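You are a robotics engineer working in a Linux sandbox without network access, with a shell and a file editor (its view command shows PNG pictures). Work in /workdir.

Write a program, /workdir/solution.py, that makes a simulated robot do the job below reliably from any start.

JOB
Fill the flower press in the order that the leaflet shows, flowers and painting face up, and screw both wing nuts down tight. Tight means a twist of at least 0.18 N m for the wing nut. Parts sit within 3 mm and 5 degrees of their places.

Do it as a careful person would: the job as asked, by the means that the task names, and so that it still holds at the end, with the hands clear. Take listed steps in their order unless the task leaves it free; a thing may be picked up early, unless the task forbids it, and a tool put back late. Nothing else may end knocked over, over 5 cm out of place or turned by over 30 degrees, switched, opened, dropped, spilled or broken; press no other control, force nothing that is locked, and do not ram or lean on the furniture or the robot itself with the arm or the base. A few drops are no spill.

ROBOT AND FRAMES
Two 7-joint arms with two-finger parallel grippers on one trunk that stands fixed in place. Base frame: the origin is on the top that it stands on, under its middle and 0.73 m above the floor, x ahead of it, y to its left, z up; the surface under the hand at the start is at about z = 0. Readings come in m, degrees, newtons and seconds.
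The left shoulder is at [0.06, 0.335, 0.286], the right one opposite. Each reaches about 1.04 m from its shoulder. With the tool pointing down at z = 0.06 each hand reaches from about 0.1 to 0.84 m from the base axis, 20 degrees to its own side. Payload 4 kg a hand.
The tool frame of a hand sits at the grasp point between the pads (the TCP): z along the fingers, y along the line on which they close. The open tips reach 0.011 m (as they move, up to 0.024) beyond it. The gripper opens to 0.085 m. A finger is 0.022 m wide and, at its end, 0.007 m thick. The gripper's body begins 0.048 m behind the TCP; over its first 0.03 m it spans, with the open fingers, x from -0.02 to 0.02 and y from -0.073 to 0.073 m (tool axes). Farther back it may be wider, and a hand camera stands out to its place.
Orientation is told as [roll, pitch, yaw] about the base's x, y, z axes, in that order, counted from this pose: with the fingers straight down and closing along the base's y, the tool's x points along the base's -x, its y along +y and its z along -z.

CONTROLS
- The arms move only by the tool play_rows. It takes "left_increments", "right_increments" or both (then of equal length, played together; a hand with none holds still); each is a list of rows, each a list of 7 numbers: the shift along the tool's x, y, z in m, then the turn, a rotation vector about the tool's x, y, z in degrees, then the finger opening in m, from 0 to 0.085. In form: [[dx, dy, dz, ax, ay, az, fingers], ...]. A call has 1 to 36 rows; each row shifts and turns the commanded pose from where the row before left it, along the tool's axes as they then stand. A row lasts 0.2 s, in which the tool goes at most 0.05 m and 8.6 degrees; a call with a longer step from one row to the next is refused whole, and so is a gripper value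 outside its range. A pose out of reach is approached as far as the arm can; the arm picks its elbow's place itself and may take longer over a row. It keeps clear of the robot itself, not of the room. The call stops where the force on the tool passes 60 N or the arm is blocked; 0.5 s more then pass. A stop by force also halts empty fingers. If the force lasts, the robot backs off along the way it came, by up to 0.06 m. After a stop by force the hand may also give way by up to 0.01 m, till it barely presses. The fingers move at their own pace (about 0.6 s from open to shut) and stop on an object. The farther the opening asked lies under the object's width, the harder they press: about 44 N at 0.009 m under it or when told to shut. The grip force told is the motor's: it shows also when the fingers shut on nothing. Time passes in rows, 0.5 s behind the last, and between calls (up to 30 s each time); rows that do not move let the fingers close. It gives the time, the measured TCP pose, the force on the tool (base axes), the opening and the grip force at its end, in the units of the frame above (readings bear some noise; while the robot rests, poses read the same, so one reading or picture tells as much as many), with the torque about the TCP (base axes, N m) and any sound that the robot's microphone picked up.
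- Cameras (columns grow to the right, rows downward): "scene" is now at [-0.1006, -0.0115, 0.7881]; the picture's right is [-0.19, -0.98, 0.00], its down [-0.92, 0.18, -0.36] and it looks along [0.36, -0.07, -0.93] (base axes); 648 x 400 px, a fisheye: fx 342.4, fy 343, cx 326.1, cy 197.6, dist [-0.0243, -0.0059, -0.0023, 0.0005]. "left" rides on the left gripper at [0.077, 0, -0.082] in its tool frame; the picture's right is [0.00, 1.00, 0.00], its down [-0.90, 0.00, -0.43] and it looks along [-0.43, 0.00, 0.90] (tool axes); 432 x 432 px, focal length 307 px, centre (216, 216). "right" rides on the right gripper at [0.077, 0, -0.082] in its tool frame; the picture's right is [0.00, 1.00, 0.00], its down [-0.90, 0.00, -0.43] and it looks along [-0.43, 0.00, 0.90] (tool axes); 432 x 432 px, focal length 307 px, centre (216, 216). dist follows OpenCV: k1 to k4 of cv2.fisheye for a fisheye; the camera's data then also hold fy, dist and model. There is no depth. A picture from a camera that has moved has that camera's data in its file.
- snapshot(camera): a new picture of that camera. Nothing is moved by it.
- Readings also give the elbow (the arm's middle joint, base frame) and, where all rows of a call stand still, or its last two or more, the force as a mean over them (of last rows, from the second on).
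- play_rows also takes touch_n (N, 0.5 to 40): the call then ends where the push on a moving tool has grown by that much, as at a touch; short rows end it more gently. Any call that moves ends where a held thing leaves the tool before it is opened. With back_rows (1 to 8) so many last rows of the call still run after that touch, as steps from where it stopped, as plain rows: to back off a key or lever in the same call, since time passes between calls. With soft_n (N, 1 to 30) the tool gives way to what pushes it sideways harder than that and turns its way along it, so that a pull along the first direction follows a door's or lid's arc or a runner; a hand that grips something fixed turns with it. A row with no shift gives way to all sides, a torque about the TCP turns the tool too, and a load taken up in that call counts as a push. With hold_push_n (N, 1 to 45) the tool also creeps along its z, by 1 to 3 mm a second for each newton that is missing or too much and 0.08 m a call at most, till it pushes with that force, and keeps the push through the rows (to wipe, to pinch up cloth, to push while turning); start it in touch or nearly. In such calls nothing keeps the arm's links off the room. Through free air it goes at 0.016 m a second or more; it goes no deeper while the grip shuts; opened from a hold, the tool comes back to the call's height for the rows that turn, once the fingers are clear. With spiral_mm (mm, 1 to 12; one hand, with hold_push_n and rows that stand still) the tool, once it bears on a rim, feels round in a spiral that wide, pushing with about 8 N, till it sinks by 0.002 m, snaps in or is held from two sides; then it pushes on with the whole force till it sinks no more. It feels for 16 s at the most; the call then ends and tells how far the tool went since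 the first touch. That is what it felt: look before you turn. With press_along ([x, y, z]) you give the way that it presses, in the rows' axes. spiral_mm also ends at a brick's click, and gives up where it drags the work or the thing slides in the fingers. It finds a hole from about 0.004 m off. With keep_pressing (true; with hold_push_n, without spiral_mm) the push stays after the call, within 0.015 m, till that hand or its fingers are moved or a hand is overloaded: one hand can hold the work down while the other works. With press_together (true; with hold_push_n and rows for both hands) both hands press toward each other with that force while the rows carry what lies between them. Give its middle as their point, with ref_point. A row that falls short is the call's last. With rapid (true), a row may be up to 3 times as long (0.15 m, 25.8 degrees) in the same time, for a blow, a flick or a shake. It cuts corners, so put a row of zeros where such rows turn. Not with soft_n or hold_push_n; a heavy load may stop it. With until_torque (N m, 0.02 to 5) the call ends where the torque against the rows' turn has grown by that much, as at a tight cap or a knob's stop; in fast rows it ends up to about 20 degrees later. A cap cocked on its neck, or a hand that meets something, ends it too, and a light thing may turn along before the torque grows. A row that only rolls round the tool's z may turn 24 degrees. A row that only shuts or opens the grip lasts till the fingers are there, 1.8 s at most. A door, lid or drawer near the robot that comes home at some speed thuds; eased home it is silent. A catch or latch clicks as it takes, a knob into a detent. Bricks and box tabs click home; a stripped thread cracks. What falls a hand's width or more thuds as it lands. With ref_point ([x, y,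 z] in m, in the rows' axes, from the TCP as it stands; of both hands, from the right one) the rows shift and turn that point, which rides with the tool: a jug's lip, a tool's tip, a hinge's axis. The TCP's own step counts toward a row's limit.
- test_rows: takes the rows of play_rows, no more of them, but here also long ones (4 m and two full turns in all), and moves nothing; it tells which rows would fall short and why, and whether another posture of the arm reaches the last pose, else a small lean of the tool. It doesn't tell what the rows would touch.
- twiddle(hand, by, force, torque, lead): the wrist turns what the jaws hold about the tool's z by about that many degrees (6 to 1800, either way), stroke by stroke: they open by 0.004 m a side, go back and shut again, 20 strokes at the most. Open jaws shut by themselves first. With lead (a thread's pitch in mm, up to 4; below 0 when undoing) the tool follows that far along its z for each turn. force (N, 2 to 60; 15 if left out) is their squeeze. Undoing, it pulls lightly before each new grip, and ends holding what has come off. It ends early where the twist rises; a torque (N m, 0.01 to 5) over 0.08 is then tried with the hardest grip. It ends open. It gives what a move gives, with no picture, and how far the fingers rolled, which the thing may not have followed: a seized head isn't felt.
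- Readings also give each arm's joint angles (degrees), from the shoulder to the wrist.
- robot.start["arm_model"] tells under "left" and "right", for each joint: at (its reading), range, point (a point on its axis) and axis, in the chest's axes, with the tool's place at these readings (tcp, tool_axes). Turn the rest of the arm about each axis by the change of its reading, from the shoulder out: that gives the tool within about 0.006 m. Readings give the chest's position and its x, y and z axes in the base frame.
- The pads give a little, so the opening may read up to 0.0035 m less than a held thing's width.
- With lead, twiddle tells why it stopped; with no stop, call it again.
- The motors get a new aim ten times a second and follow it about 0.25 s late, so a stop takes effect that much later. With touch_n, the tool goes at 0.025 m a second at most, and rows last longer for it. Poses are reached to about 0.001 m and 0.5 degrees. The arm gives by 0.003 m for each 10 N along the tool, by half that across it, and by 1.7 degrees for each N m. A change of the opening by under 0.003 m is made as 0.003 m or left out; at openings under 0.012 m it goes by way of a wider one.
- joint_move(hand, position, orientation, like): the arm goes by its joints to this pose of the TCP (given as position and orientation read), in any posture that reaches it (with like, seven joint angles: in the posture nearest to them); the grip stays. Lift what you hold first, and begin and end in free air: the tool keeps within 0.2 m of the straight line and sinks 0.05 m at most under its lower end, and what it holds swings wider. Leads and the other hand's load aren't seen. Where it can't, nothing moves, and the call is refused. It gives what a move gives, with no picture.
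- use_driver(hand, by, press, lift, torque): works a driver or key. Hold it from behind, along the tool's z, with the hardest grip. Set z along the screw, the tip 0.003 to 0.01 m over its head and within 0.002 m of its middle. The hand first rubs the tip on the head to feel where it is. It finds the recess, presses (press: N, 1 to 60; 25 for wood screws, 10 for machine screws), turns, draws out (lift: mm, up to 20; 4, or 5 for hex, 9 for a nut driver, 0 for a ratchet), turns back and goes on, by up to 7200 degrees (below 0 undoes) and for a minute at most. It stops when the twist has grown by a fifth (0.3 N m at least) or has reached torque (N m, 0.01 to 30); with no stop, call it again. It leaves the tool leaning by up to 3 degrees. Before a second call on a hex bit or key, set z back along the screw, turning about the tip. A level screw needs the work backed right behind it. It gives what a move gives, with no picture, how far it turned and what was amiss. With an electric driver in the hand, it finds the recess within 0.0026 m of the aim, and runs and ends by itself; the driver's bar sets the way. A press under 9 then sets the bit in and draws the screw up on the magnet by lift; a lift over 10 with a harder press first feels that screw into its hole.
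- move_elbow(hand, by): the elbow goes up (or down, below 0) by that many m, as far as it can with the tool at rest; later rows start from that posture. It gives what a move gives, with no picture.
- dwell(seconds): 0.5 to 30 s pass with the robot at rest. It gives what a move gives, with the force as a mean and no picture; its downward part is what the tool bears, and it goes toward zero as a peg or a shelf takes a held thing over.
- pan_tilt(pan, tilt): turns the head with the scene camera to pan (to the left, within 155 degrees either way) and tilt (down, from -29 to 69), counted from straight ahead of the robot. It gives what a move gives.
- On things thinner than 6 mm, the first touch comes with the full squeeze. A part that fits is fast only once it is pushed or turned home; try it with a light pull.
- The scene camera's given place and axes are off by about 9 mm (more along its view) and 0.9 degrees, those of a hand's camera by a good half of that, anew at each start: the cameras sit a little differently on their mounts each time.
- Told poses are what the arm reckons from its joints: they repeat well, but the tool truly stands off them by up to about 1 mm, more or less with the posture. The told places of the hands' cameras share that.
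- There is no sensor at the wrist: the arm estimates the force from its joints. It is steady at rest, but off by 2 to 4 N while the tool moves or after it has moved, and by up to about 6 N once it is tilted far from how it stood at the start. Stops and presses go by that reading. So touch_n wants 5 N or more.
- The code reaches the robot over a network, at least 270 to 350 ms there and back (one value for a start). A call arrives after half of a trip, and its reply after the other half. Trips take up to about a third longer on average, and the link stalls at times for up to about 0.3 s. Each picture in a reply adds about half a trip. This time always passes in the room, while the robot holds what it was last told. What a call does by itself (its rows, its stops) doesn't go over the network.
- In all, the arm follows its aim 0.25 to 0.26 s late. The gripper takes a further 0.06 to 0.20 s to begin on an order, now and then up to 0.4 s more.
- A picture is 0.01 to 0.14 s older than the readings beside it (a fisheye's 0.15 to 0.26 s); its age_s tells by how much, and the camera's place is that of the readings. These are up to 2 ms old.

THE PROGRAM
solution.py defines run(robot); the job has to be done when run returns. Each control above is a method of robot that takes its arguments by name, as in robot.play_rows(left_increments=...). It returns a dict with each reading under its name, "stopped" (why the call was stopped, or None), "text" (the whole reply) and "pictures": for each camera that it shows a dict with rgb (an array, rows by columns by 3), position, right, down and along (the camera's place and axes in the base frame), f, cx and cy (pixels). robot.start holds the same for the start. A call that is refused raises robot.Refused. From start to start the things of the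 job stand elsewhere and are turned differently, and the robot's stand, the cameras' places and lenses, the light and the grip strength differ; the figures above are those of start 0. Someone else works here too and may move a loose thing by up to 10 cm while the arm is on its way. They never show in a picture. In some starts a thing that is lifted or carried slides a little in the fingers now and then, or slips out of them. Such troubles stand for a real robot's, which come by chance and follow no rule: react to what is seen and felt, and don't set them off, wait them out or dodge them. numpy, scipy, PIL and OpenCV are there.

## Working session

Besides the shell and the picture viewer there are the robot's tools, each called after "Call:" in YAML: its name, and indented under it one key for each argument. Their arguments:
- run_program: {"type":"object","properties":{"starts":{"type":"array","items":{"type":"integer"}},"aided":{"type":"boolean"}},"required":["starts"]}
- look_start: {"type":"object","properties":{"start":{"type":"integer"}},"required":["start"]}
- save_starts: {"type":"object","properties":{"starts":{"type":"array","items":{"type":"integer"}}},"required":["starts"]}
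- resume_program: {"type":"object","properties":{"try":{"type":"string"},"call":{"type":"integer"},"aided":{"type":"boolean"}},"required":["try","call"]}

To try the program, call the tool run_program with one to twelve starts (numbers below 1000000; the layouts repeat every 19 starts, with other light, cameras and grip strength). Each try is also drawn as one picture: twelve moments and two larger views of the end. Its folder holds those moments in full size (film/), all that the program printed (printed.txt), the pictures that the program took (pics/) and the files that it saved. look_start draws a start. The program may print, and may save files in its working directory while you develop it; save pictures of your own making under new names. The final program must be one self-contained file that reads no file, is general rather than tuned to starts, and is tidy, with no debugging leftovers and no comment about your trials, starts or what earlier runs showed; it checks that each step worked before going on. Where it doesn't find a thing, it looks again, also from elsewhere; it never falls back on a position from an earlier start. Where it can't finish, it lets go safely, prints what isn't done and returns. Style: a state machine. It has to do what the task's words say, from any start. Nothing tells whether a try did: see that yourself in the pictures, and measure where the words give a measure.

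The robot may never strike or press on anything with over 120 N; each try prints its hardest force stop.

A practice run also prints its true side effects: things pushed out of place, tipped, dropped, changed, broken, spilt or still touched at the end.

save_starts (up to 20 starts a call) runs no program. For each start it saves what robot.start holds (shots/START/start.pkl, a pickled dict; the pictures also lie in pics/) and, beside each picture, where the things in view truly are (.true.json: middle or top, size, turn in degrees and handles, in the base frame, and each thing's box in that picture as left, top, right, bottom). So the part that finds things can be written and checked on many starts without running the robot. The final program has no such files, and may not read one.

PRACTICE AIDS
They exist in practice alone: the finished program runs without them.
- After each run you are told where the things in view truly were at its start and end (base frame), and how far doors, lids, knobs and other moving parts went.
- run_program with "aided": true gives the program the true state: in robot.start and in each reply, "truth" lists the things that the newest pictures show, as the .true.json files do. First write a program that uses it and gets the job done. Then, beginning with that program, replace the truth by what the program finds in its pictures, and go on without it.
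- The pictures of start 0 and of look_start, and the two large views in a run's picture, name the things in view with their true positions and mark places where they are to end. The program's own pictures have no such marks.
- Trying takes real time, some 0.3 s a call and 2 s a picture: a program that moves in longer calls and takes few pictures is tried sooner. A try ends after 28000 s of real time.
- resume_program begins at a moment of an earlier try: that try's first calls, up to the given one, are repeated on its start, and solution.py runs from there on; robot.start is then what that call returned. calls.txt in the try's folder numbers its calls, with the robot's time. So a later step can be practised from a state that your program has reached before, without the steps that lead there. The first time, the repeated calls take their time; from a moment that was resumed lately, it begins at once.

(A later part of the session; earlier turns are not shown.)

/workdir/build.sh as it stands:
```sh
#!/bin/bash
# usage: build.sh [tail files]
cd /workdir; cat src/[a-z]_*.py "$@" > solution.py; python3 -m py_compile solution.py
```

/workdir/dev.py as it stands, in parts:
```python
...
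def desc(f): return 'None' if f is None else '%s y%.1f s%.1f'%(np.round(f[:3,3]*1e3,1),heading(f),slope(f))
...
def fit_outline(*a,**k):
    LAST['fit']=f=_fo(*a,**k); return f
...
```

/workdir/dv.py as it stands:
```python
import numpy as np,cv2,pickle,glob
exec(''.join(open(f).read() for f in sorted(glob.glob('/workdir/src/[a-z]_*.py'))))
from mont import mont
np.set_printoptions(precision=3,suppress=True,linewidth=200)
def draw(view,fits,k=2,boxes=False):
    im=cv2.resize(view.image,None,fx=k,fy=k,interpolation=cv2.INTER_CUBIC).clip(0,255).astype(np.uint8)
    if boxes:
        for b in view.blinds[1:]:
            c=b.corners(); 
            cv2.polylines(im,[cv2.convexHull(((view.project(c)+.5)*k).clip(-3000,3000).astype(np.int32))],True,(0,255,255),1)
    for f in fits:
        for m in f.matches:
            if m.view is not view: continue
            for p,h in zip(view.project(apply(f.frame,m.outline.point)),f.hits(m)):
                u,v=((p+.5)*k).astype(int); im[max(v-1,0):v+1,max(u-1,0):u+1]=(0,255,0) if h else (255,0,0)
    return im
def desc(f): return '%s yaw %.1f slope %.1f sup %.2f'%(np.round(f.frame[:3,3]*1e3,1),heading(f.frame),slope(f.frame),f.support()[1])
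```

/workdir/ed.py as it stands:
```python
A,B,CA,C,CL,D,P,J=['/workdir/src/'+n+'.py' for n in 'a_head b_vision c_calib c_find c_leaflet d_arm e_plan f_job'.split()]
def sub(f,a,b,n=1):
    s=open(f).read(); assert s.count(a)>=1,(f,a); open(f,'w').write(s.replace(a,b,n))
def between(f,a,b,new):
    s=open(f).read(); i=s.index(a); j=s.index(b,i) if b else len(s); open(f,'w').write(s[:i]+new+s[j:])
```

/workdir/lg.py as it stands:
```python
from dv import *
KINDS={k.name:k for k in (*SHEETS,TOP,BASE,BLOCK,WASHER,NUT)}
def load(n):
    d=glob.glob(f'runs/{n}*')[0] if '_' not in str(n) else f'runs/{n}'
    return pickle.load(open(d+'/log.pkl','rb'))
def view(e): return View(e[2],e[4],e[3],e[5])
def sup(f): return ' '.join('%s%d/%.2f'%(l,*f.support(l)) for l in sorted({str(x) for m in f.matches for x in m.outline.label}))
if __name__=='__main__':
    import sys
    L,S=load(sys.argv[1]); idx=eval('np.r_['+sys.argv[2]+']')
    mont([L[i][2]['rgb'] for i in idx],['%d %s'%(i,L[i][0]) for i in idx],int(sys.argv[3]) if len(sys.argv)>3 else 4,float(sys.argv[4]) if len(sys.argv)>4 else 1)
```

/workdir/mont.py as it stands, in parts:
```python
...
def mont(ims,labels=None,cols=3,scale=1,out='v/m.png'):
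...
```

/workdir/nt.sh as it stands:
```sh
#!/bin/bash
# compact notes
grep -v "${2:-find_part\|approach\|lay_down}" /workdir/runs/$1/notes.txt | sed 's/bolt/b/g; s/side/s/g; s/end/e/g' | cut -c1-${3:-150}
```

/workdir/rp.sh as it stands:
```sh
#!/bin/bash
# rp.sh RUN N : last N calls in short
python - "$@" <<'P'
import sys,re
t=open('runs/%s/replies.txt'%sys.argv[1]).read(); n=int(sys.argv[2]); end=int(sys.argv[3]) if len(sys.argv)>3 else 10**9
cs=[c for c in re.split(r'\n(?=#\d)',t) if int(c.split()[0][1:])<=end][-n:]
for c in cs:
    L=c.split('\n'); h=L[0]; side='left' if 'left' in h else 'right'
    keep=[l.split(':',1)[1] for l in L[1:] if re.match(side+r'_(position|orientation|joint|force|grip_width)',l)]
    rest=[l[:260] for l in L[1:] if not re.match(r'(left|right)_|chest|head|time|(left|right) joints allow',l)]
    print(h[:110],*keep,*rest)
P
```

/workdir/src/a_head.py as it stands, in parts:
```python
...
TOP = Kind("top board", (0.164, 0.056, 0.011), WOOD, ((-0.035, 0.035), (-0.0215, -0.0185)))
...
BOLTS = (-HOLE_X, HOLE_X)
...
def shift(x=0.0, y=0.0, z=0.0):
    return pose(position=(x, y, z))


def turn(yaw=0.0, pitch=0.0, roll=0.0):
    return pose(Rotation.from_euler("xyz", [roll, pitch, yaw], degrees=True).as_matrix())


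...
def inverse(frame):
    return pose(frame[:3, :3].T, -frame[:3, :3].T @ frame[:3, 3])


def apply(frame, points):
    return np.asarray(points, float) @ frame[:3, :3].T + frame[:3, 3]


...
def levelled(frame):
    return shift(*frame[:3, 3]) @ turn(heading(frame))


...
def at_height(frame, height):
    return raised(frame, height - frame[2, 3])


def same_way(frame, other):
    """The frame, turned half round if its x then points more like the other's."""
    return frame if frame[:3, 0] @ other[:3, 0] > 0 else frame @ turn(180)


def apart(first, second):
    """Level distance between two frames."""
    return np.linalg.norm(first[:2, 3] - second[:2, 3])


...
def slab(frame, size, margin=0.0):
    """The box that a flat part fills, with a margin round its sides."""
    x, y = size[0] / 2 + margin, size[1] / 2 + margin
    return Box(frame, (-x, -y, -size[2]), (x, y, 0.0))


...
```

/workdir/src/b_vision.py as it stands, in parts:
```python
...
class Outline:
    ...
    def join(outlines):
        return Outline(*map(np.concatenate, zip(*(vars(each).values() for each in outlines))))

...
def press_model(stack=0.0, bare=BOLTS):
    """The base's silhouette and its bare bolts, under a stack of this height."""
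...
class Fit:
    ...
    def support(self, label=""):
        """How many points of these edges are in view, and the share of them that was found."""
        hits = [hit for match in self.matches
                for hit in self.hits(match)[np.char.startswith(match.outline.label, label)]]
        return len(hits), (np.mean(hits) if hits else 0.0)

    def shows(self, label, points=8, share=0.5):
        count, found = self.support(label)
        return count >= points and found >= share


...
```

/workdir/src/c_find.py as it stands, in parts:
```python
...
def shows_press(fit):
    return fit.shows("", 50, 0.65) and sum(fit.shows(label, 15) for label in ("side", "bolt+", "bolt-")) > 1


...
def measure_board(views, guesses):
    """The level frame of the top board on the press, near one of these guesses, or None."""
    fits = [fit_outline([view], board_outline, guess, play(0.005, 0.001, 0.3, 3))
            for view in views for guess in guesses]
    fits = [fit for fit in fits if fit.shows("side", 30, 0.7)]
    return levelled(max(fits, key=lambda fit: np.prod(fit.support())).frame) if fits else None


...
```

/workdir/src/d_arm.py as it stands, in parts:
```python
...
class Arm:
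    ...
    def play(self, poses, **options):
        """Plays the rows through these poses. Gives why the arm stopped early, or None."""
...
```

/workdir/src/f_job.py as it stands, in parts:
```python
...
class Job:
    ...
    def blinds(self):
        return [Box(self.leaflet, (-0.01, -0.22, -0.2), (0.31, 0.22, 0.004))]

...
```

View /workdir/v/m.png

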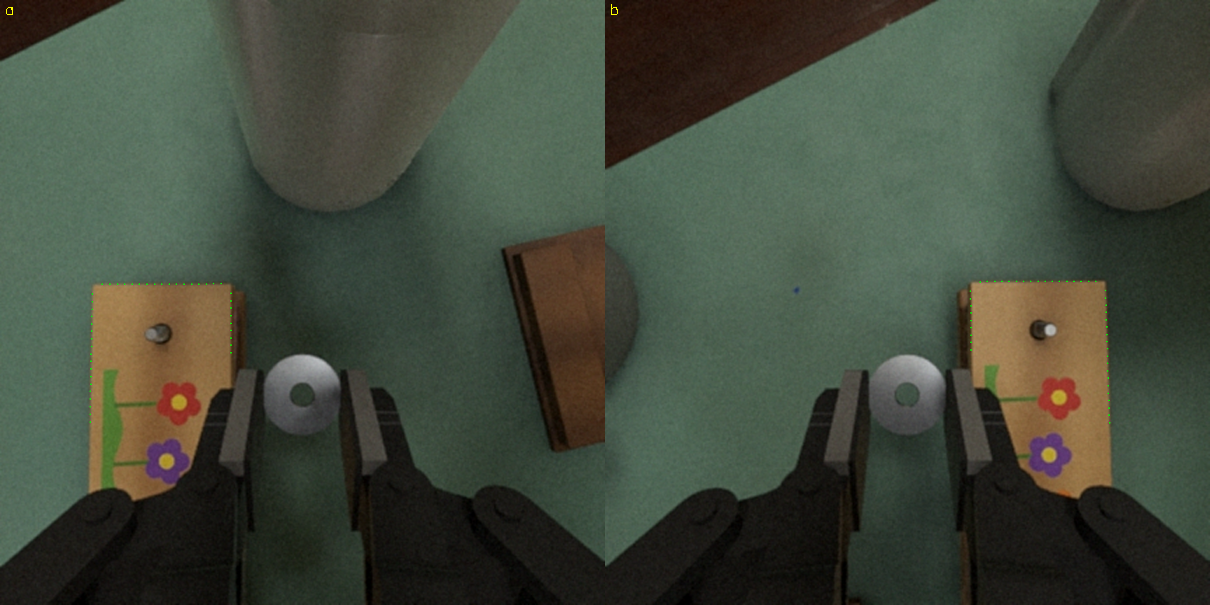

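```bash
cd /workdir; python - <<'E'
from ed import *
sub(C,'if fit.shows("side", 30, 0.7)]','if fit.shows("side", 15, 0.7) and fit.shows("", 30, 0.7)]')
E
./build.sh dev.py; cat > nn.sh <<'E'
#!/bin/bash
# nut notes, leaving out uneventful strokes
grep "set_nut\|make_room\|plan_turning\|inspect_nut\|tighten\|!!!\|steady" runs/$1/notes.txt | sed 's/inspect_nut/I/; s/ s0.0//; s/nut bore/b/; s/Trouble//' | awk '{ if ($3=="I") { for(i=1;i<=NF;i++) if ($i ~ /^y/) y=substr($i,2)+0; d=y-py; if(d<0)d=-d; py=y; if (d<1.5 && (last=="I"||last=="tighten")) next }; if ($3=="tighten" && $0 !~ /-6:/) {last=$3; next}; last=$3; print }' | cut -c1-${2:-140}
E
```

```text
(no output)
```

Call:
run_program:
  starts: [1,6,10]

```text
start 1: the program ran to its end; ended at 819 s after 555 calls; force stops 0; side effects: none; picture: runs/033_start1/film.png
truly, at the start (base frame, m): flower press base middle [0.209, 0.277, 0.034], turned -157.0 degrees; daisy blotter middle [0.259, 0.472, 0.018], turned 15.0 degrees; corrugated pad middle [0.241, 0.071, 0.018], turned -18.0 degrees; fern blotter middle [0.219, 0.627, 0.018], turned 15.0 degrees; corrugated pad middle [0.216, -0.005, 0.018], turned -18.0 degrees; pansy blotter middle [0.279, 0.395, 0.018], turned 15.0 degrees; corrugated pad middle [0.192, -0.081, 0.018], turned -18.0 degrees; poppy blotter middle [0.239, 0.55, 0.018], turned 15.0 degrees; corrugated pad middle [0.168, -0.157, 0.018], turned -18.0 degrees; painted top board middle [0.425, 0.205, 0.006], turned 98.0 degrees; steel washer middle [0.451, 0.398, 0.022], turned 88.0 degrees; steel washer middle [0.44, -0.032, 0.022], turned 67.0 degrees; wing nut middle [0.454, 0.458, 0.03], turned 88.0 degrees; wing nut middle [0.417, -0.088, 0.03], turned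 67.0 degrees; peg block middle [0.428, -0.06, 0.013], turned -113.0 degrees; drying rest middle [0.204, -0.043, 0.008], turned -108.0 degrees
truly, at the end (base frame, m): flower press base middle [0.209, 0.277, 0.034], turned -157.0 degrees; daisy blotter middle [0.209, 0.277, 0.017], turned 23.0 degrees; corrugated pad middle [0.21, 0.276, 0.028], turned 23.0 degrees; fern blotter middle [0.208, 0.276, 0.024], turned 22.0 degrees; pansy blotter middle [0.21, 0.276, 0.031], turned 23.0 degrees; corrugated pad middle [0.209, 0.277, 0.034], turned 22.0 degrees; poppy blotter middle [0.211, 0.277, 0.038], turned 23.0 degrees; painted top board middle [0.209, 0.277, 0.049], turned 21.0 degrees; steel washer middle [0.159, 0.24, 0.055], turned -29.0 degrees; steel washer middle [0.266, 0.301, 0.055], turned -158.0 degrees; picture card middle [0.348, -0.6, 0.055], turned -90.0 degrees; picture card middle [0.398, -0.6, 0.055], turned -90.0 degrees; picture card middle [0.348, -0.52, 0.055], turned -90.0 degrees; picture card middle [0.398, -0.52, 0.055], turned -90.0 degrees; card rack middle [0.373, -0.56, 0.015], turned -90.0 degrees; spindle knob middle [0.263, -0.54, 0.012], turned 90.0 degrees
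plan: it found no way there; nothing moved
carry: the press isn't where it was
thread: the top board has met a bolt's tip
carry_ring: the part has slipped out of the fingers
approach: the right arm doesn't reach its goal
approach: the right arm doesn't reach its goal
approach: the right arm doesn't reach its goal
approach: the right arm doesn't reach its goal
approach: the right arm doesn't reach its goal
approach: the right arm doesn't reach its goal
Not done: washer, wing nut, wing nut

start 6: the program ran to its end; ended at 807 s after 454 calls; force stops 0; side effects: none; picture: runs/033_start6/film.png
truly, at the start (base frame, m): flower press base middle [0.228, -0.224, 0.034], turned -15.0 degrees; daisy blotter middle [0.19, 0.049, 0.018], turned 0.0 degrees; corrugated pad middle [0.303, -0.345, 0.018], turned 4.0 degrees; fern blotter middle [0.189, 0.209, 0.018], turned 0.0 degrees; corrugated pad middle [0.309, -0.425, 0.018], turned 4.0 degrees; pansy blotter middle [0.19, -0.031, 0.018], turned 0.0 degrees; corrugated pad middle [0.314, -0.505, 0.018], turned 4.0 degrees; poppy blotter middle [0.189, 0.129, 0.018], turned 0.0 degrees; corrugated pad middle [0.32, -0.584, 0.018], turned 4.0 degrees; painted top board middle [0.412, -0.105, 0.006], turned 139.0 degrees; steel washer middle [0.47, 0.009, 0.022], turned 89.0 degrees; steel washer middle [0.464, -0.303, 0.022], turned 95.0 degrees; wing nut middle [0.471, 0.069, 0.03], turned 89.0 degrees; wing nut middle [0.469, -0.363, 0.03], turned 95.0 degrees; peg block middle [0.47, 0.039, 0.013], turned -91.0 degrees; peg block middle [0.466, -0.333, 0.013], turned -85.0 degrees
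truly, at the end (base frame, m): flower press base middle [0.206, -0.205, 0.034], turned -25.0 degrees; daisy blotter middle [0.206, -0.205, 0.017], turned 155.0 degrees; corrugated pad middle [0.206, -0.205, 0.034], turned -25.0 degrees; fern blotter middle [0.206, -0.205, 0.024], turned 155.0 degrees; corrugated pad middle [0.206, -0.205, 0.028], turned -25.0 degrees; pansy blotter middle [0.206, -0.205, 0.031], turned 155.0 degrees; corrugated pad middle [0.206, -0.205, 0.021], turned -25.0 degrees; painted top board middle [0.206, -0.203, 0.049], turned 155.0 degrees; steel washer middle [0.329, -0.268, 0.001], turned -125.0 degrees; teal painting smock middle [0.499, 0.683, 0.024], its own corners (two of the hem, then the upper outer ends) [[0.512, 0.779, 0.005], [0.587, 0.597, 0.003], [0.523, 0.64, 0.008], [0.444, 0.678, 0.003]], the middle of its top edge [0.564, 0.707, 0.001], 20% lying open; rim ring middle [0.363, -0.775, 0.007], turned -90.0 degrees; drying rest middle [0.312, -0.465, 0.008], turned -86.0 degrees; picture card middle [0.348, -0.92, 0.055], turned -90.0 degrees; picture card middle [0.398, -0.92, 0.055], turned -90.0 degrees; peg block middle [0.466, -0.333, 0.013], turned -85.0 degrees; spindle knob middle [0.263, -0.94, 0.012], turned 90.0 degrees
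take: the fingers have missed the washer
carry_ring: the part has slipped out of the fingers
take: a finger has met something beside the washer
take: the fingers have missed the washer
take: the fingers have missed the washer
take: the fingers have missed the washer
take: the fingers have missed the washer
take: the left arm doesn't reach its goal
Not done: washer, wing nut, wing nut

start 10: the program ran to its end; ended at 1400 s after 756 calls; force stops 0; side effects: none; picture: runs/033_start10/film.png
truly, at the start (base frame, m): flower press base middle [0.178, 0.185, 0.034], turned 152.0 degrees; daisy blotter middle [0.239, 0.457, 0.018], turned -15.0 degrees; corrugated pad middle [0.252, 0.044, 0.018], turned -24.0 degrees; fern blotter middle [0.281, 0.611, 0.018], turned -15.0 degrees; corrugated pad middle [0.219, -0.029, 0.018], turned -24.0 degrees; pansy blotter middle [0.218, 0.38, 0.018], turned -15.0 degrees; corrugated pad middle [0.186, -0.102, 0.018], turned -24.0 degrees; poppy blotter middle [0.26, 0.534, 0.018], turned -15.0 degrees; corrugated pad middle [0.154, -0.175, 0.018], turned -24.0 degrees; painted top board middle [0.393, 0.232, 0.006], turned 22.0 degrees; steel washer middle [0.412, 0.457, 0.022], turned 92.0 degrees; steel washer middle [0.387, 0.022, 0.022], turned 77.0 degrees; wing nut middle [0.41, 0.517, 0.03], turned 92.0 degrees; wing nut middle [0.373, -0.036, 0.03], turned 77.0 degrees; peg block middle [0.38, -0.007, 0.013], turned -103.0 degrees; drying rest middle [0.203, -0.065, 0.008], turned -114.0 degrees
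truly, at the end (base frame, m): flower press base middle [0.194, 0.175, 0.034], turned 143.0 degrees; daisy blotter middle [0.193, 0.175, 0.018], turned -37.0 degrees; corrugated pad middle [0.193, 0.175, 0.021], turned 143.0 degrees; pansy blotter middle [0.194, 0.175, 0.031], turned -37.0 degrees; corrugated pad middle [0.193, 0.175, 0.028], turned -37.0 degrees; poppy blotter middle [0.194, 0.174, 0.038], turned -37.0 degrees; corrugated pad middle [0.193, 0.175, 0.035], turned 143.0 degrees; painted top board middle [0.193, 0.175, 0.049], turned -36.0 degrees; steel washer middle [0.244, 0.137, 0.056], turned 20.0 degrees; wing nut middle [0.244, 0.137, 0.072], turned 54.0 degrees; picture card middle [0.348, -0.6, 0.055], turned -90.0 degrees; picture card middle [0.398, -0.6, 0.055], turned -90.0 degrees; picture card middle [0.348, -0.52, 0.055], turned -90.0 degrees; picture card middle [0.398, -0.52, 0.055], turned -90.0 degrees; card rack middle [0.373, -0.56, 0.015], turned -90.0 degrees; spindle knob middle [0.263, -0.54, 0.012], turned 90.0 degrees
tighten: stopped in row 1 (right hand): the arm was blocked (arm near the robot's body); the commanded pose is now the measured one
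tighten: stopped in row 2 (right hand): the arm was blocked (arm near the robot's body); the commanded pose is now the measured one
steady_press: the press isn't where it was
steady_press: the press isn't where it was
steady_press: the press isn't where it was
steady_press: the press isn't where it was
steady_press: the press isn't where it was
steady_press: the press isn't where it was
steady_press: the press isn't where it was
Not done: wing nut
```

```bash
cd /workdir; ./nt.sh 033_start1 'zzz' 150 | grep -B5 -A9 '!!! \(plan\|carry:\|thread\)' | cut -c1-170 | head -70
```

```text
444 c249 line_up [71:72] hold [10.3 -0.4 12.9] y-179.2 s28.7 e-15/0.93 hole-24/1.00 s+30/0.93 s-30/0.93
446 c251 thread [72:73] hold [10.3 -0.3 12.8] y-179.2 s28.7 e-15/0.93 hole-24/0.88 s+30/0.97 s-30/0.93
452 c254 lay_down [73:73] 
452 c255 check_place [73:74] e+12/1.00 e-15/0.80 s+48/0.96 s-48/0.94
456 c258 find_part [74:75] 
!!! plan: Refused('it found no way there; nothing moved')
!!!                                     ^^^^^^^^^^^^^^^^^^^^^^^^^^^^ |   File "solution.py", line 1969, in f |     NCALL[0]+=1; r=a(*x,**k) |         
460 c260 plan [75:75] top board [425.2 205.6  10.6] y97.6 s0.0 right pitch 8 cost 0.9
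463 c262 recover [75:75] 
463 c262 go_on [75:75] 
467 c265 find_part [75:76] 
483 c268 plan [76:76] top board [425.5 205.5  10.6] y97.6 s0.0 right pitch 8 cost 0.9
491 c271 approach [76:77] [425.3 206.3  11.2] y97.4 s0.0
498 c275 take [77:77] w 0.0561 f 18.3 hold [-2.7  0.  13.1] y0.0 s8.0
!!! carry: PressMoved("the press isn't where it was")
504 c282 carry [77:78] [209.1 277.5  15.6] y23.2 s0.1 hold [-2.7  0.2 13.2] y-0.1 s8.4
506 c283 recover [78:78] 
520 c288 survey_press [78:79] [208.7 277.7  14.1] y23.2 s0.0
525 c289 go_on [79:79] 
535 c297 carry [79:80] [208.2 277.6  14.5] y21.5 s0.0 hold [-2.7  0.3 13.2] y-0.0 s8.5
540 c301 line_up [80:82] hold [-2.6  0.1 13.1] y-0.1 s8.4 e+17/1.00 hole+24/1.00 hole-3/1.00 s+38/0.92 s-37/1.00
!!! thread: Trouble("the top board has met a b's tip")
542 c303 thread [82:83] hold [-3.2  0.3 13. ] y-0.2 s10.2 e+17/0.94 hole+24/1.00 s+37/0.97 s-35/0.97
544 c304 recover [83:83] 
544 c304 go_on [83:83] 
554 c308 put_back [83:83] 
554 c308 go_on [83:83] 
560 c314 find_part [83:85] 
560 c315 plan [85:85] top board [425.2 206.1  11.5] y97.6 s0.1 right pitch 8 cost 1.0
564 c317 approach [85:86] [425.5 206.   11.3] y97.5 s0.1
572 c321 take [86:86] w 0.0561 f 18.8 hold [-2.7 -0.  13.1] y0.0 s8.0
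```

```bash
cd /workdir; ./rp.sh 033_start1 4 268 | cut -c1-300; ./rp.sh 033_start1 7 282 | cut -c1-300; python - <<'E'
from lg import *
L,S=load('033_start1'); ims=[]
for i in (77,79):
    e=L[i];s=e[6]; v=view(e); v.blinds.append(slab(v.tool@inverse(s['grip'][1]),TOP.size,.002)); f=fit_outline([v], press_model(s['stack']), at_height(levelled(s['press']),.016), play(0.005, 0.002, 0.25, 3)); ims.append(draw(v,[f],2)); print(sup(f),desc(f))
mont(ims,['a','b'],2,.7)
E
```

```text
#264 find_part play_rows {'left_increments': 14}  [0.4779, 0.2493, 0.1625]  [0.1, 23.7, 40.3]  [-1.8, 1.0, -0.7]  0.0853  [29.8, 45.2, 52.7, 88.4, 138.1, -89.2, -8.5]
#266 plan play_rows {'left_increments': 13}  [0.3289, 0.6197, 0.2589]  [0.0, 0.4, 86.5]  [-1.3, -0.6, 0.7]  0.0853  [4.9, 30.0, 79.4, 100.0, 149.5, -76.5, -5.5]
#267 plan joint_move {'hand': 'left', 'position': [0.33, 0.62, 0.26], 'orientation': [0, 0, np.float64(86.5481  [0.3296, 0.6208, 0.2596]  [0.0, -0.1, 86.4]  [-0.5, 0.2, -0.4]  0.0853  [-47.2, 14.7, 0.1, 98.4, 0.0, 66.8, 141.0]
#268 plan test_rows {'right_increments': 25} every row is in reach
#275 take play_rows {'right_increments': 4}  [0.4264, 0.2037, 0.0319]  [0.0, 8.1, -82.7]  [-0.8, 0.7, -1.4]  0.0561  [67.3, 59.9, 31.8, 67.5, -40.1, 57.5, 68.3]
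#276 carry test_rows {'right_increments': 10} every row is in reach
#277 carry test_rows {'right_increments': 12} right hand would fall short: row 11, 12 (row 11: the arm would meet the other arm; short by 0.029 m and 6.0 degrees; no clear posture reaches the last pose from here)
#278 carry test_rows {'right_increments': 12} right hand would fall short: row 11, 12 (row 11: the arm would meet the other arm; short by 0.02 m and 4.0 degrees; no clear posture reaches the last pose from here; it does with the tool turned by [11.0, 28.0, 3.0] degrees about the base axes)
#279 carry test_rows {'right_increments': 12} right hand would fall short: row 11, 12 (row 11: the arm would meet the other arm; short by 0.026 m and 6.0 degrees; no clear posture reaches the last pose from here)
#280 carry test_rows {'right_increments': 11} right hand would fall short: row 10, 11 (row 10: the arm would meet the other arm; short by 0.009 m and 2.0 degrees; no clear posture reaches the last pose from here; it does with the tool turned by [27.0, 12.0, 4.0] degrees about the base axes)
#281 carry play_rows {'right_increments': 16}  [0.2129, 0.1862, 0.1537]  [-0.3, 8.1, -157.1]  [-0.5, 0.3, -1.5]  0.0561  [109.9, 46.3, 59.6, 88.2, -38.9, 62.2, -21.5]
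bolt+35/0.74 bolt-11/0.55 [210.7 274.3  17.1] yaw 26.1 slope 0.0 sup 0.70
bolt+35/0.71 bolt-35/0.66 end+2/0.00 [208.2 277.6  14.5] yaw 21.5 slope 0.0 sup 0.67
```

View /workdir/v/m.png

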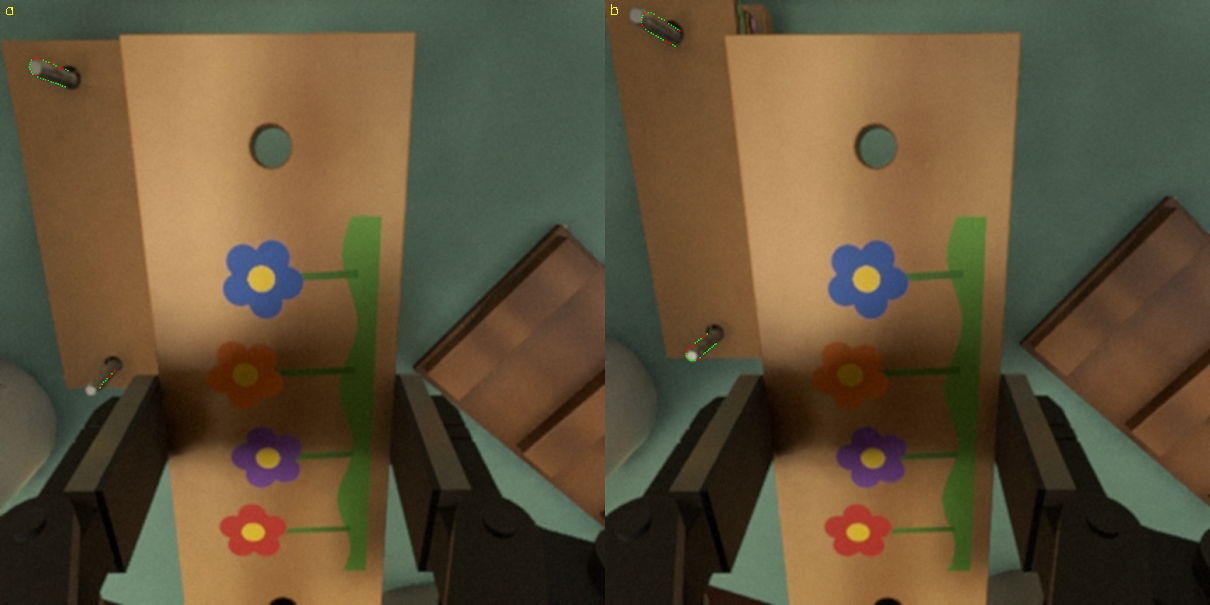

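```bash
cd /workdir; cat > t37.py <<'E'
from lg import *
import json,sys,re
from multiprocessing import Pool
K=KINDS
def truth(n):
    T=json.load(open(glob.glob('shots/%d/pics/*scene*.true.json'%(n%19))[0])); T=T['things'] if isinstance(T,dict) else T
    t=[t for t in T if t['name']=='flower press base'][0]; return shift(*t['centre'][:2],.016)@turn(t['yaw'])
def err(f,t):
    f=same_way(f,t); tips=[[x,0,.051] for x in BOLTS]; return (apply(f,tips)-apply(t,tips))[:,:2]*1e3
def one(r):
    L,S=load(r); t=truth(int(r.split('start')[1])); out=[]
    for i,e in enumerate(L):
        s=e[6]
        if e[0]=='carry' and s['steps'][0] not in('washer','wing nut') and apart(s['press'],t)<.004:
            k=K[s['steps'][0]]; v=view(e); v.blinds.append(slab(v.tool@inverse(s['grip'][1]),k.size,.002))
            g=at_height(levelled(s['press']),.016); m=press_model(s['stack'])
            fs=[fit_outline([v],m,g,play(0.005,0.002,0.25,3)),
                fit_outline([v],m,g,play(0.002,0.001,0.1,1),(4,2.5,2,2)),
                fit_outline([v],m,g,play(0.001,0.0005,0.1,.4),(4,2.5,2,2))]
            ms=[fit_outline([v],m,g,play(0.002,0.0005,0.1,1),(2.5,2,2),start=g@shift(x,y)) for x in(-.0012,0,.0012) for y in (-.0012,0,.0012)]
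            fs.append(max(ms,key=lambda f:f.support()[1]))
            out.append((r,i,s['stack'],[(np.linalg.norm(err(f.frame,t),axis=1).max(),f.support()[1],shows_press(f)) for f in fs],fs[0].support('side')[0],np.linalg.norm(err(g,t),axis=1).max()))
    return out
if __name__=='__main__':
    R=[d.split('/')[1] for d in sorted(glob.glob('runs/027*')+glob.glob('runs/03[2-9]*'))]
    O=sum(Pool(8).map(one,R),[]); pickle.dump(O,open('t37.pkl','wb'))
    for lo,hi in((0,15),(15,999)):
        o=[x for x in O if lo<=x[4]<hi]; E=np.array([[y[0] for y in x[3]]+[x[5]] for x in o]); print('side pts',lo,len(o)); print(np.percentile(E,[50,90,97,100],axis=0)); print('fail',np.sum([[not y[2] for y in x[3]] for x in o],0))
    for x in O:
        if max(y[0] for y in x[3])>1.7: print(x[0],x[1],x[2].__round__(3),x[4],' '.join('%.1f/%.2f'%y[:2] for y in x[3]),'%.1f'%x[5])
E
ls shots | tr '\n' ' '; nproc; python t37.py
```

```text
0 1 10 11 12 13 14 15 16 17 18 2 3 4 5 6 7 8 9 2
side pts 0 31
[[1.345 1.36  1.4   1.427 0.916]
 [2.331 1.747 1.793 1.823 1.425]
 [2.948 1.866 2.159 1.983 2.144]
 [6.446 2.5   2.498 2.503 2.575]]
fail [3 2 4 2]
side pts 15 138
[[1.043 1.031 1.051 1.018 1.156]
 [1.549 1.469 1.438 1.474 1.791]
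 [2.017 1.673 1.638 1.65  2.079]
 [3.612 2.207 2.166 2.184 2.359]]
fail [0 0 0 0]
027_start1 24 0.003 1 1.8/0.80 1.8/0.78 1.8/0.79 1.9/0.82 0.5
027_start1 39 0.01 2 1.7/0.91 1.6/0.91 1.4/0.92 1.5/0.95 0.3
027_start10 24 0.003 48 3.6/0.68 1.2/0.87 1.2/0.87 1.2/0.87 1.0
027_start8 25 0.003 49 2.3/0.93 2.2/0.91 2.2/0.88 2.2/0.91 0.8
027_start8 26 0.003 12 2.5/0.82 2.5/0.79 2.5/0.77 2.5/0.79 0.8
027_start8 42 0.01 12 1.8/0.92 1.8/0.90 1.6/0.88 1.7/0.88 0.7
027_start8 43 0.01 49 2.2/0.92 2.1/0.89 2.1/0.88 2.2/0.93 0.7
027_start8 58 0.017 48 2.0/0.93 2.1/0.92 2.1/0.90 2.2/0.90 0.9
027_start8 72 0.024 47 1.9/0.89 2.0/0.89 2.0/0.87 2.0/0.88 0.8
032_start10 23 0.003 48 3.1/0.76 1.0/0.90 1.0/0.90 1.0/0.90 1.1
032_start6 60 0.021 3 0.9/0.82 1.5/0.82 1.6/0.77 1.7/0.79 1.1
033_start1 24 0.003 2 1.6/0.86 1.7/0.85 1.7/0.84 1.8/0.87 0.6
033_start1 77 0.028 0 6.4/0.70 1.2/0.81 1.1/0.75 1.1/0.81 0.7
033_start1 79 0.028 0 2.6/0.67 1.7/0.73 1.7/0.59 1.5/0.71 0.9
033_start1 86 0.028 0 2.3/0.82 1.6/0.87 2.1/0.82 1.6/0.89 2.6
033_start6 38 0.01 53 1.7/0.99 1.6/0.98 1.6/0.99 1.6/0.99 1.2
033_start6 59 0.021 3 1.3/0.90 1.7/0.91 1.8/0.90 1.9/0.88 1.0
```

```bash
cd /workdir; ./nt.sh 033_start1 'recover\|go_on' 150 | sed -n '/check_place/,$p' | tail -42 | head -24; ./nt.sh 033_start6 'recover\|go_on' 170 | tail -62
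```

```text
590 c338 check_place [90:91] e+17/1.00 e-17/1.00 s+53/1.00 s-53/1.00
595 c341 find_part [91:92] 
595 c362 plan [92:92] washer [440.  -30.5  23.1] y67.1 s0.0 right pitch 16 cost 0.9
606 c364 approach [92:93] [440.  -30.9  23.2] y67.1 s0.0
614 c369 take [93:94] w 0.0229 f 18.2 hold [ 0.1  6.6 18.2] y-89.9 s16.0
622 c374 carry_ring [94:96] [208.8 279.3  16.1] y21.3 s0.0 hold [ 0.6  6.4 18.3] y-89.8 s15.8
627 c378 line_up [96:98] hold [ 0.6  6.3 18.4] y-89.7 s15.6 bore24/0.62 rim28/0.86
629 c380 thread [98:99] hold [ 0.5  6.4 18.4] y-89.7 s15.7 bore24/0.62 rim28/0.93
635 c383 lay_down [99:99] 
635 c384 check_place [99:100] bore3/0.00 rim36/1.00
650 c389 find_part [100:101] 
650 c390 plan [101:101] washer [451.2 397.8  23.1] y87.7 s0.0 left pitch 28 cost 1.5
653 c392 approach [101:102] [450.9 398.1  23.1] y87.7 s0.0
661 c397 take [102:103] w 0.0229 f 17.2 hold [11.2  0.7 17.4] y-180.0 s28.2
!!! carry_ring: Lost('the part has slipped out of the fingers')
668 c401 carry_ring [103:104] [208.8 279.3  16.1] y21.3 s0.0 hold [11.3  0.2 17.4] y180.0 s28.1
673 c406 survey_press [104:105] [209.1 277.2  15. ] y21.4 s0.0
684 c412 find_part [105:107] 
689 c424 plan [107:107] washer [158.6 240.7  57. ] y0.0 s0.0 right pitch 0 cost 2.8
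!!! approach: Trouble("the right arm doesn't reach its goal")
702 c426 approach [107:107] [158.6 240.7  57. ] y0.0 s0.0
714 c435 find_part [107:109] 
714 c446 plan [109:109] washer [157.9 241.7  57.9] y-0.0 s0.0 right pitch 0 cost 2.6
!!! approach: Trouble("the right arm doesn't reach its goal")
457 c250 check_place [70:71] e+15/0.67 e-12/1.00 s+48/1.00 s-48/0.98
461 c253 find_part [71:72] 
466 c255 plan [72:72] top board [ 412.7 -104.3   11.9] y139.0 s0.0 left pitch 8 cost 0.9
474 c258 approach [72:73] [ 411.8 -105.5   10.6] y139.0 s0.1
482 c262 take [73:73] w 0.0559 f 19.0 hold [ 2.7 -0.  13.1] y180.0 s8.0
487 c269 carry [73:74] [ 227.2 -224.4   15.6] y164.5 s0.1 hold [ 2.4 -0.3 13.5] y-179.8 s8.6
495 c275 line_up [74:77] hold [ 2.7  0.3 18.7] y179.9 s9.5 e-17/1.00 hole+24/1.00 hole-24/1.00 s+39/0.92 s-40/0.97
497 c277 thread [77:78] hold [ 2.6  0.2 18.6] y179.9 s9.4 e-17/1.00 hole+24/0.92 hole-24/0.67 s+39/0.95 s-40/1.00
503 c280 lay_down [78:78] 
503 c281 check_place [78:79] e+17/1.00 e-17/1.00 s+53/1.00 s-53/1.00
506 c284 find_part [79:80] 
514 c286 plan [80:80] washer [ 463.5 -303.1   23. ] y94.8 s0.0 right pitch 22 cost 1.0
520 c288 approach [80:81] [ 464.5 -302.2   22.9] y94.8 s0.0
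!!! take: Trouble('the fingers have missed the washer')
531 c292 take [81:82] w 0.0212 f 2.6 hold [ 7.7  5.1 18.8] y-150.1 s21.8
537 c297 find_part [82:83] 
537 c298 plan [83:83] washer [ 464.5 -303.3   23. ] y94.9 s0.0 right pitch 22 cost 1.0
540 c300 approach [83:84] [ 464.9 -303.5   23. ] y94.9 s0.0
553 c305 take [84:85] w 0.0228 f 5.6 hold [ 4.7  8.2 18. ] y-119.8 s22.1
563 c310 carry_ring [85:87] [ 228.2 -224.    15.3] y164.3 s0.0 hold [ 4.6  8.2 18.1] y-119.7 s22.0
571 c316 line_up [87:90] hold [ 4.7  8.1 18.1] y-119.6 s21.9 bore24/0.88 rim26/0.81
573 c318 thread [90:91] hold [ 4.8  8.1 18.1] y-119.6 s21.9 bore24/0.92 rim26/0.88
578 c321 lay_down [91:91] 
578 c322 check_place [91:92] rim36/0.94
583 c325 find_part [92:93] 
594 c328 plan [93:93] washer [469.8   9.3  23.1] y88.8 s0.0 left pitch 16 cost 0.9
599 c330 approach [93:94] [469.6   8.8  23.1] y88.8 s0.0
607 c335 take [94:95] w 0.0228 f 18.5 hold [ 6.  -0.1 18.9] y-179.7 s16.1
!!! carry_ring: Lost('the part has slipped out of the fingers')
613 c339 carry_ring [95:96] [ 228.2 -224.    15.3] y164.3 s0.0 hold [ 5.8 -0.2 19. ] y-179.7 s15.7
618 c344 survey_press [96:97] [ 226.8 -223.9   14.5] y164.5 s0.0
629 c350 find_part [97:99] 
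629 c351 plan [99:99] washer [ 330.2 -264.3    2.2] y-0.0 s0.0 left pitch 0 cost 1.0
636 c356 approach [99:101] [ 329.9 -264.6    1.7] y-0.0 s0.1
!!! take: Trouble('a finger has met something bes the washer')
641 c358 take [101:101] w 0.0363 f 0.0 hold [ 0.   0.  21.8] y-60.0 s0.0
654 c366 find_part [101:103] 
654 c367 plan [103:103] washer [ 330.  -264.     3.5] y-0.0 s0.0 left pitch 0 cost 1.0
661 c372 approach [103:105] [ 329.9 -264.6    2. ] y-0.0 s0.0
!!! take: Trouble('the fingers have missed the washer')
674 c376 take [105:106] w 0.0200 f 1.4 hold [ 0.4 -0.5 20.6] y-30.0 s0.3
688 c385 find_part [106:108] 
688 c386 plan [108:108] washer [ 329.8 -264.7    2.8] y-0.0 s0.0 left pitch 0 cost 1.0
696 c391 approach [108:110] [ 329.9 -265.3    2.1] y-0.0 s0.0
!!! take: Trouble('the fingers have missed the washer')
704 c395 take [110:111] w 0.0191 f 1.4 hold [ 1.  -0.4 20.5] y0.1 s0.2
719 c404 find_part [111:113] 
719 c405 plan [113:113] washer [ 329.6 -265.2    1.4] y-0.0 s0.0 left pitch 0 cost 3.0
727 c410 approach [113:115] [ 329.6 -265.6    2. ] y-0.0 s0.0
!!! take: Trouble('the fingers have missed the washer')
735 c414 take [115:116] w 0.0196 f 1.8 hold [-0.1 -0.3 20.2] y-60.0 s0.1
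751 c423 find_part [116:118] 
751 c424 plan [118:118] washer [ 329.  -265.7    2.6] y-0.0 s0.0 left pitch 0 cost 3.0
758 c429 approach [118:120] [ 329.2 -266.1    2.2] y-0.0 s0.0
!!! take: Trouble('the fingers have missed the washer')
766 c433 take [120:121] w 0.0205 f 3.1 hold [ 0.1  0.1 20.2] y-30.1 s0.1
781 c442 find_part [121:123] 
781 c443 plan [123:123] washer [ 328.1 -267.9    1.5] y-0.0 s0.0 left pitch 0 cost 2.8
789 c448 approach [123:125] [ 328.1 -268.2    1.5] y-0.0 s0.1
!!! take: Trouble("the left arm doesn't reach its goal")
793 c450 take [125:125] w 0.0660 f 9.8 hold [ 0.   0.  21.8] y-90.0 s0.0
807 c454 finish [125:125] 
```

```bash
cd /workdir; sed -i 's/position|orientation|joint|force|grip_width/position|orientation|joint|force|grip_width|finger/' rp.sh; for c in 292 305 358 376 395 414 450; do ./rp.sh 033_start6 3 $c | sed 's/\[[-0-9., ]*\]\( \|$\)/&/4; s/left_increments//; s/right_increments//' | cut -c1-230; echo; done; python lg.py 033_start6 81,84,100,105,110,115,120,124 4 0.8
```

```text
#289 take play_rows {'': 5}  [0.4587, -0.2956, 0.0569]  [-0.1, 21.9, 124.7]  [1.3, -2.5, 0.9]  0.0375  0.0  [48.5, 38.6, 38.6, 124.3, -7.1, 17.1, -66.5]
#290 take play_rows {'': 5, 'touch_n': 6.0}  [0.4584, -0.2951, 0.0413]  [-0.1, 21.9, 124.7]  [1.1, -0.2, 0.3]  0.0375  0.1  [47.2, 40.8, 36.7, 124.7, -8.1, 14.4, -66.5]
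#292 take play_rows {'': 2}  [0.4586, -0.295, 0.0417]  [-0.1, 21.9, 124.7]  [0.9, -0.1, 0.8]  0.0212  2.6  [47.2, 40.8, 36.8, 124.7, -8.1, 14.4, -66.5]

#302 take play_rows {'': 5, 'touch_n': 6.0}  [0.4558, -0.2999, 0.0406]  [0.1, 22.1, 155.2]  [1.6, 1.8, -0.7]  0.0375  0.0  [33.7, 35.6, 25.2, 134.6, 4.4, -4.9, -44.3]
#304 take play_rows {'': 2}  [0.456, -0.2997, 0.0408]  [0.0, 22.1, 155.2]  [1.6, 1.9, -0.7]  0.0228  5.3  [33.7, 35.5, 25.2, 134.6, 4.5, -4.9, -44.3]
#305 take play_rows {'': 4}  [0.4562, -0.2998, 0.0495]  [0.0, 22.1, 155.2]  [2.2, 0.5, -0.9]  0.0228  5.6  [34.2, 34.0, 25.8, 134.4, 4.6, -3.1, -44.0]

#355 approach play_rows {'': 5}  [0.3519, -0.1625, 0.0939]  [0.1, 0.4, 120.2]  [-0.3, 0.5, 2.6]  0.0368  0.0  [80.3, 51.5, 41.3, 77.3, -35.4, 63.7, 25.4]
#357 take play_rows {'': 7}  [0.3299, -0.2647, 0.0392]  [-0.1, 0.0, 120.2]  [-0.4, 0.4, 0.4]  0.0368  0.2  [80.3, 65.2, 39.2, 55.3, -37.4, 70.1, 13.0]
#358 take play_rows {'': 11, 'touch_n': 6.0}  [0.3307, -0.2652, 0.0363]  [-0.1, 0.0, 120.2]  [0.0, 1.7, 3.2]  0.0363  0.0  [80.0, 65.4, 38.8, 55.1, -37.3, 69.9, 12.9] stopped in row 5 (left hand): the force on the tool changed by 

#373 take play_rows {'': 8}  [0.3302, -0.2644, 0.0408]  [-0.1, 0.3, 150.1]  [0.9, 2.0, 1.8]  0.0375  0.0  [83.2, 67.0, 48.1, 55.8, -45.6, 72.9, -13.3]
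#374 take play_rows {'': 11, 'touch_n': 6.0}  [0.3303, -0.2649, 0.0227]  [0.0, 0.3, 150.1]  [-0.9, 1.8, 3.6]  0.0375  0.2  [83.0, 68.3, 47.2, 56.2, -46.0, 71.2, -13.0]
#376 take play_rows {'': 2}  [0.331, -0.2656, 0.0255]  [0.0, 0.4, 150.1]  [-1.9, 2.4, 7.1]  0.02  1.4  [82.9, 68.1, 47.3, 56.0, -45.9, 71.3, -13.1]

#392 take play_rows {'': 7}  [0.3307, -0.265, 0.0401]  [0.0, 0.1, -179.9]  [-1.0, 1.6, 0.4]  0.0375  0.1  [84.5, 68.8, 53.5, 55.5, -50.7, 75.3, -41.5]
#393 take play_rows {'': 11, 'touch_n': 6.0}  [0.3309, -0.2652, 0.0223]  [0.0, 0.1, -179.9]  [-1.8, -0.2, 5.1]  0.0375  0.0  [84.4, 70.0, 52.7, 55.9, -51.1, 73.6, -41.2]
#395 take play_rows {'': 2}  [0.3314, -0.2654, 0.0257]  [0.0, 0.1, -179.8]  [-0.8, 2.7, 7.4]  0.0191  1.4  [84.3, 69.8, 52.7, 55.6, -50.9, 74.0, -41.4]

#411 take play_rows {'': 8}  [0.329, -0.2655, 0.039]  [-0.1, 0.0, 120.1]  [0.5, 0.4, 1.9]  0.0375  0.1  [74.2, 62.5, 22.0, 54.8, -21.1, 66.1, 5.2]
#412 take play_rows {'': 11, 'touch_n': 6.0}  [0.3298, -0.2657, 0.0226]  [0.0, 0.0, 120.0]  [-0.9, 2.2, 5.4]  0.0375  0.0  [73.9, 63.8, 21.5, 55.1, -21.3, 64.4, 5.5]
#414 take play_rows {'': 2}  [0.33, -0.267, 0.0253]  [0.1, 0.2, 120.0]  [-2.0, 2.2, 6.7]  0.0196  1.8  [73.9, 63.6, 21.5, 54.9, -21.3, 64.6, 5.5]

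#447 approach play_rows {'': 5}  [0.3982, -0.191, 0.0925]  [-0.1, -0.1, 90.1]  [-1.2, -1.4, -0.1]  0.0368  0.1  [65.1, 53.8, 18.3, 62.7, -15.9, 65.8, 42.4]
#449 take play_rows {'': 7}  [0.3318, -0.2737, 0.0639]  [0.7, 1.1, 89.5]  [1.0, 2.4, 30.4]  0.0384  2.9  [71.1, 61.1, 16.1, 51.7, -16.4, 68.4, 33.3]
#450 take play_rows {'': 3}  [0.3232, -0.2686, 0.0394]  [1.1, 0.0, 90.0]  [-2.2, 2.3, 31.2]  0.066  9.8  [72.4, 62.6, 17.6, 53.5, -18.1, 66.7, 33.4]
```

View /workdir/v/m.png

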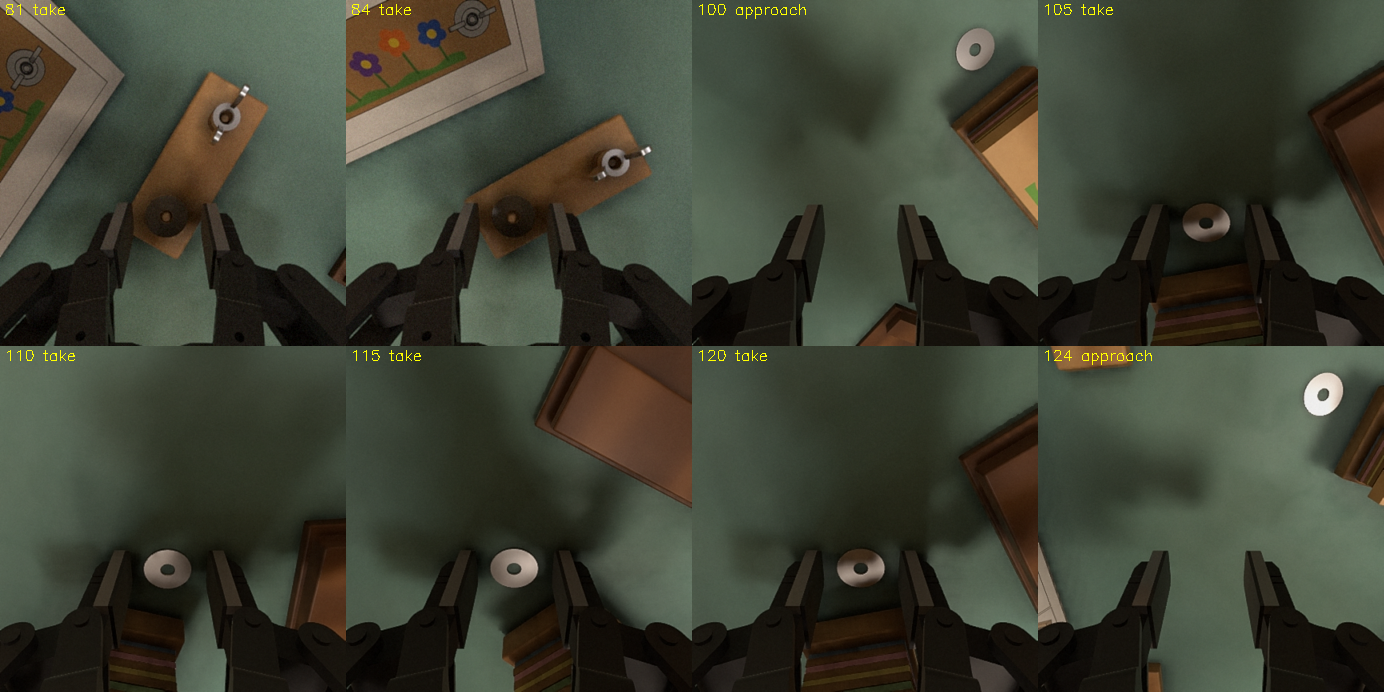

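```bash
cd /workdir; for r in runs/02[3-7]* runs/03[2-3]*; do [ -f $r/notes.txt ] && awk -v r=${r#runs/} '/ plan .*washer/{k=$0; sub(/.*s0.[0-9] /,"",k); on=1; next} / plan /{on=0} on&&/ take \[/{s=$0; sub(/.*\] w/,"w",s); print r,k,s}' $r/notes.txt; done | sed 's/cost [0-9.]*//' | cut -c1-110; ls x*.py; ls /workdir/start0 /workdir/shots/0
```

```text
027_start10 left pitch 16  w 0.0228 f 17.1 [386.5  22.9  23.2] y76.8 s0.0 bore48/0.77 rim72/0.96
027_start10 left pitch 16  w 0.0228 f 17.8 [411.6 457.8  23.4] y92.4 s0.0 bore48/1.00 rim72/1.00
027_start14 right pitch 16  w 0.0212 f 17.6 [ 445.9 -247.8   24. ] y91.4 s0.0 bore48/0.90 rim72/0.97
027_start14 left pitch 16  w 0.0228 f 19.3 [491.2  20.7  23.1] y64.0 s0.0 bore48/0.98 rim72/0.97
027_start16 left pitch 16  w 0.0227 f 18.8 [466.3   7.7  23.4] y68.3 s0.0 bore48/0.94 rim72/0.97
027_start16 left pitch 28  w 0.0227 f 18.4 [399.4 404.8  24.2] y51.9 s0.0 bore48/1.00 rim72/1.00
027_start8 right pitch 16  w 0.0211 f 17.3 [ 481.9 -261.6   22.9] y72.7 s0.0 bore48/0.81 rim72/0.82
027_start8 left pitch 16  w 0.0229 f 17.0 [434.5 166.   23.5] y108.7 s0.0 bore48/0.94 rim72/1.00
032_start1 right pitch 16  w 0.0229 f 18.3 hold [ 0.1  6.2 17.7] y-90.0 s15.8
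032_start1 left pitch 28  w 0.0211 f 17.2 hold [ 9.3  5.1 17.6] y-150.1 s28.2
032_start10 left pitch 16  w 0.0228 f 17.6 hold [ 6.8  0.1 19.9] y-179.9 s16.0
032_start10 left pitch 28  w 0.0228 f 17.4 hold [11.8  0.1 16.9] y-179.9 s28.1
033_start1 right pitch 16  w 0.0229 f 18.2 hold [ 0.1  6.6 18.2] y-89.9 s16.0
033_start1 left pitch 28  w 0.0229 f 17.2 hold [11.2  0.7 17.4] y-180.0 s28.2
033_start10 right pitch 16  w 0.0228 f 16.7 hold [-0.2  6.6 18.4] y-90.1 s16.0
033_start10 left pitch 16  w 0.0228 f 17.9 hold [ 7.   0.  18.3] y180.0 s15.9
033_start6 right pitch 22  w 0.0212 f 2.6 hold [ 7.7  5.1 18.8] y-150.1 s21.8
033_start6 right pitch 22  w 0.0228 f 5.6 hold [ 4.7  8.2 18. ] y-119.8 s22.1
033_start6 left pitch 16  w 0.0228 f 18.5 hold [ 6.  -0.1 18.9] y-179.7 s16.1
033_start6 left pitch 0  w 0.0363 f 0.0 hold [ 0.   0.  21.8] y-60.0 s0.0
033_start6 left pitch 0  w 0.0200 f 1.4 hold [ 0.4 -0.5 20.6] y-30.0 s0.3
033_start6 left pitch 0  w 0.0191 f 1.4 hold [ 1.  -0.4 20.5] y0.1 s0.2
033_start6 left pitch 0  w 0.0196 f 1.8 hold [-0.1 -0.3 20.2] y-60.0 s0.1
033_start6 left pitch 0  w 0.0205 f 3.1 hold [ 0.1  0.1 20.2] y-30.1 s0.1
033_start6 left pitch 0  w 0.0660 f 9.8 hold [ 0.   0.  21.8] y-90.0 s0.0
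x1.py
x2.py
x3.py
x4.py
x5.py
x6.py
x6h.py
x7.py
x8.py
/workdir/shots/0:
pics
start.pkl

/workdir/start0:
pics
```

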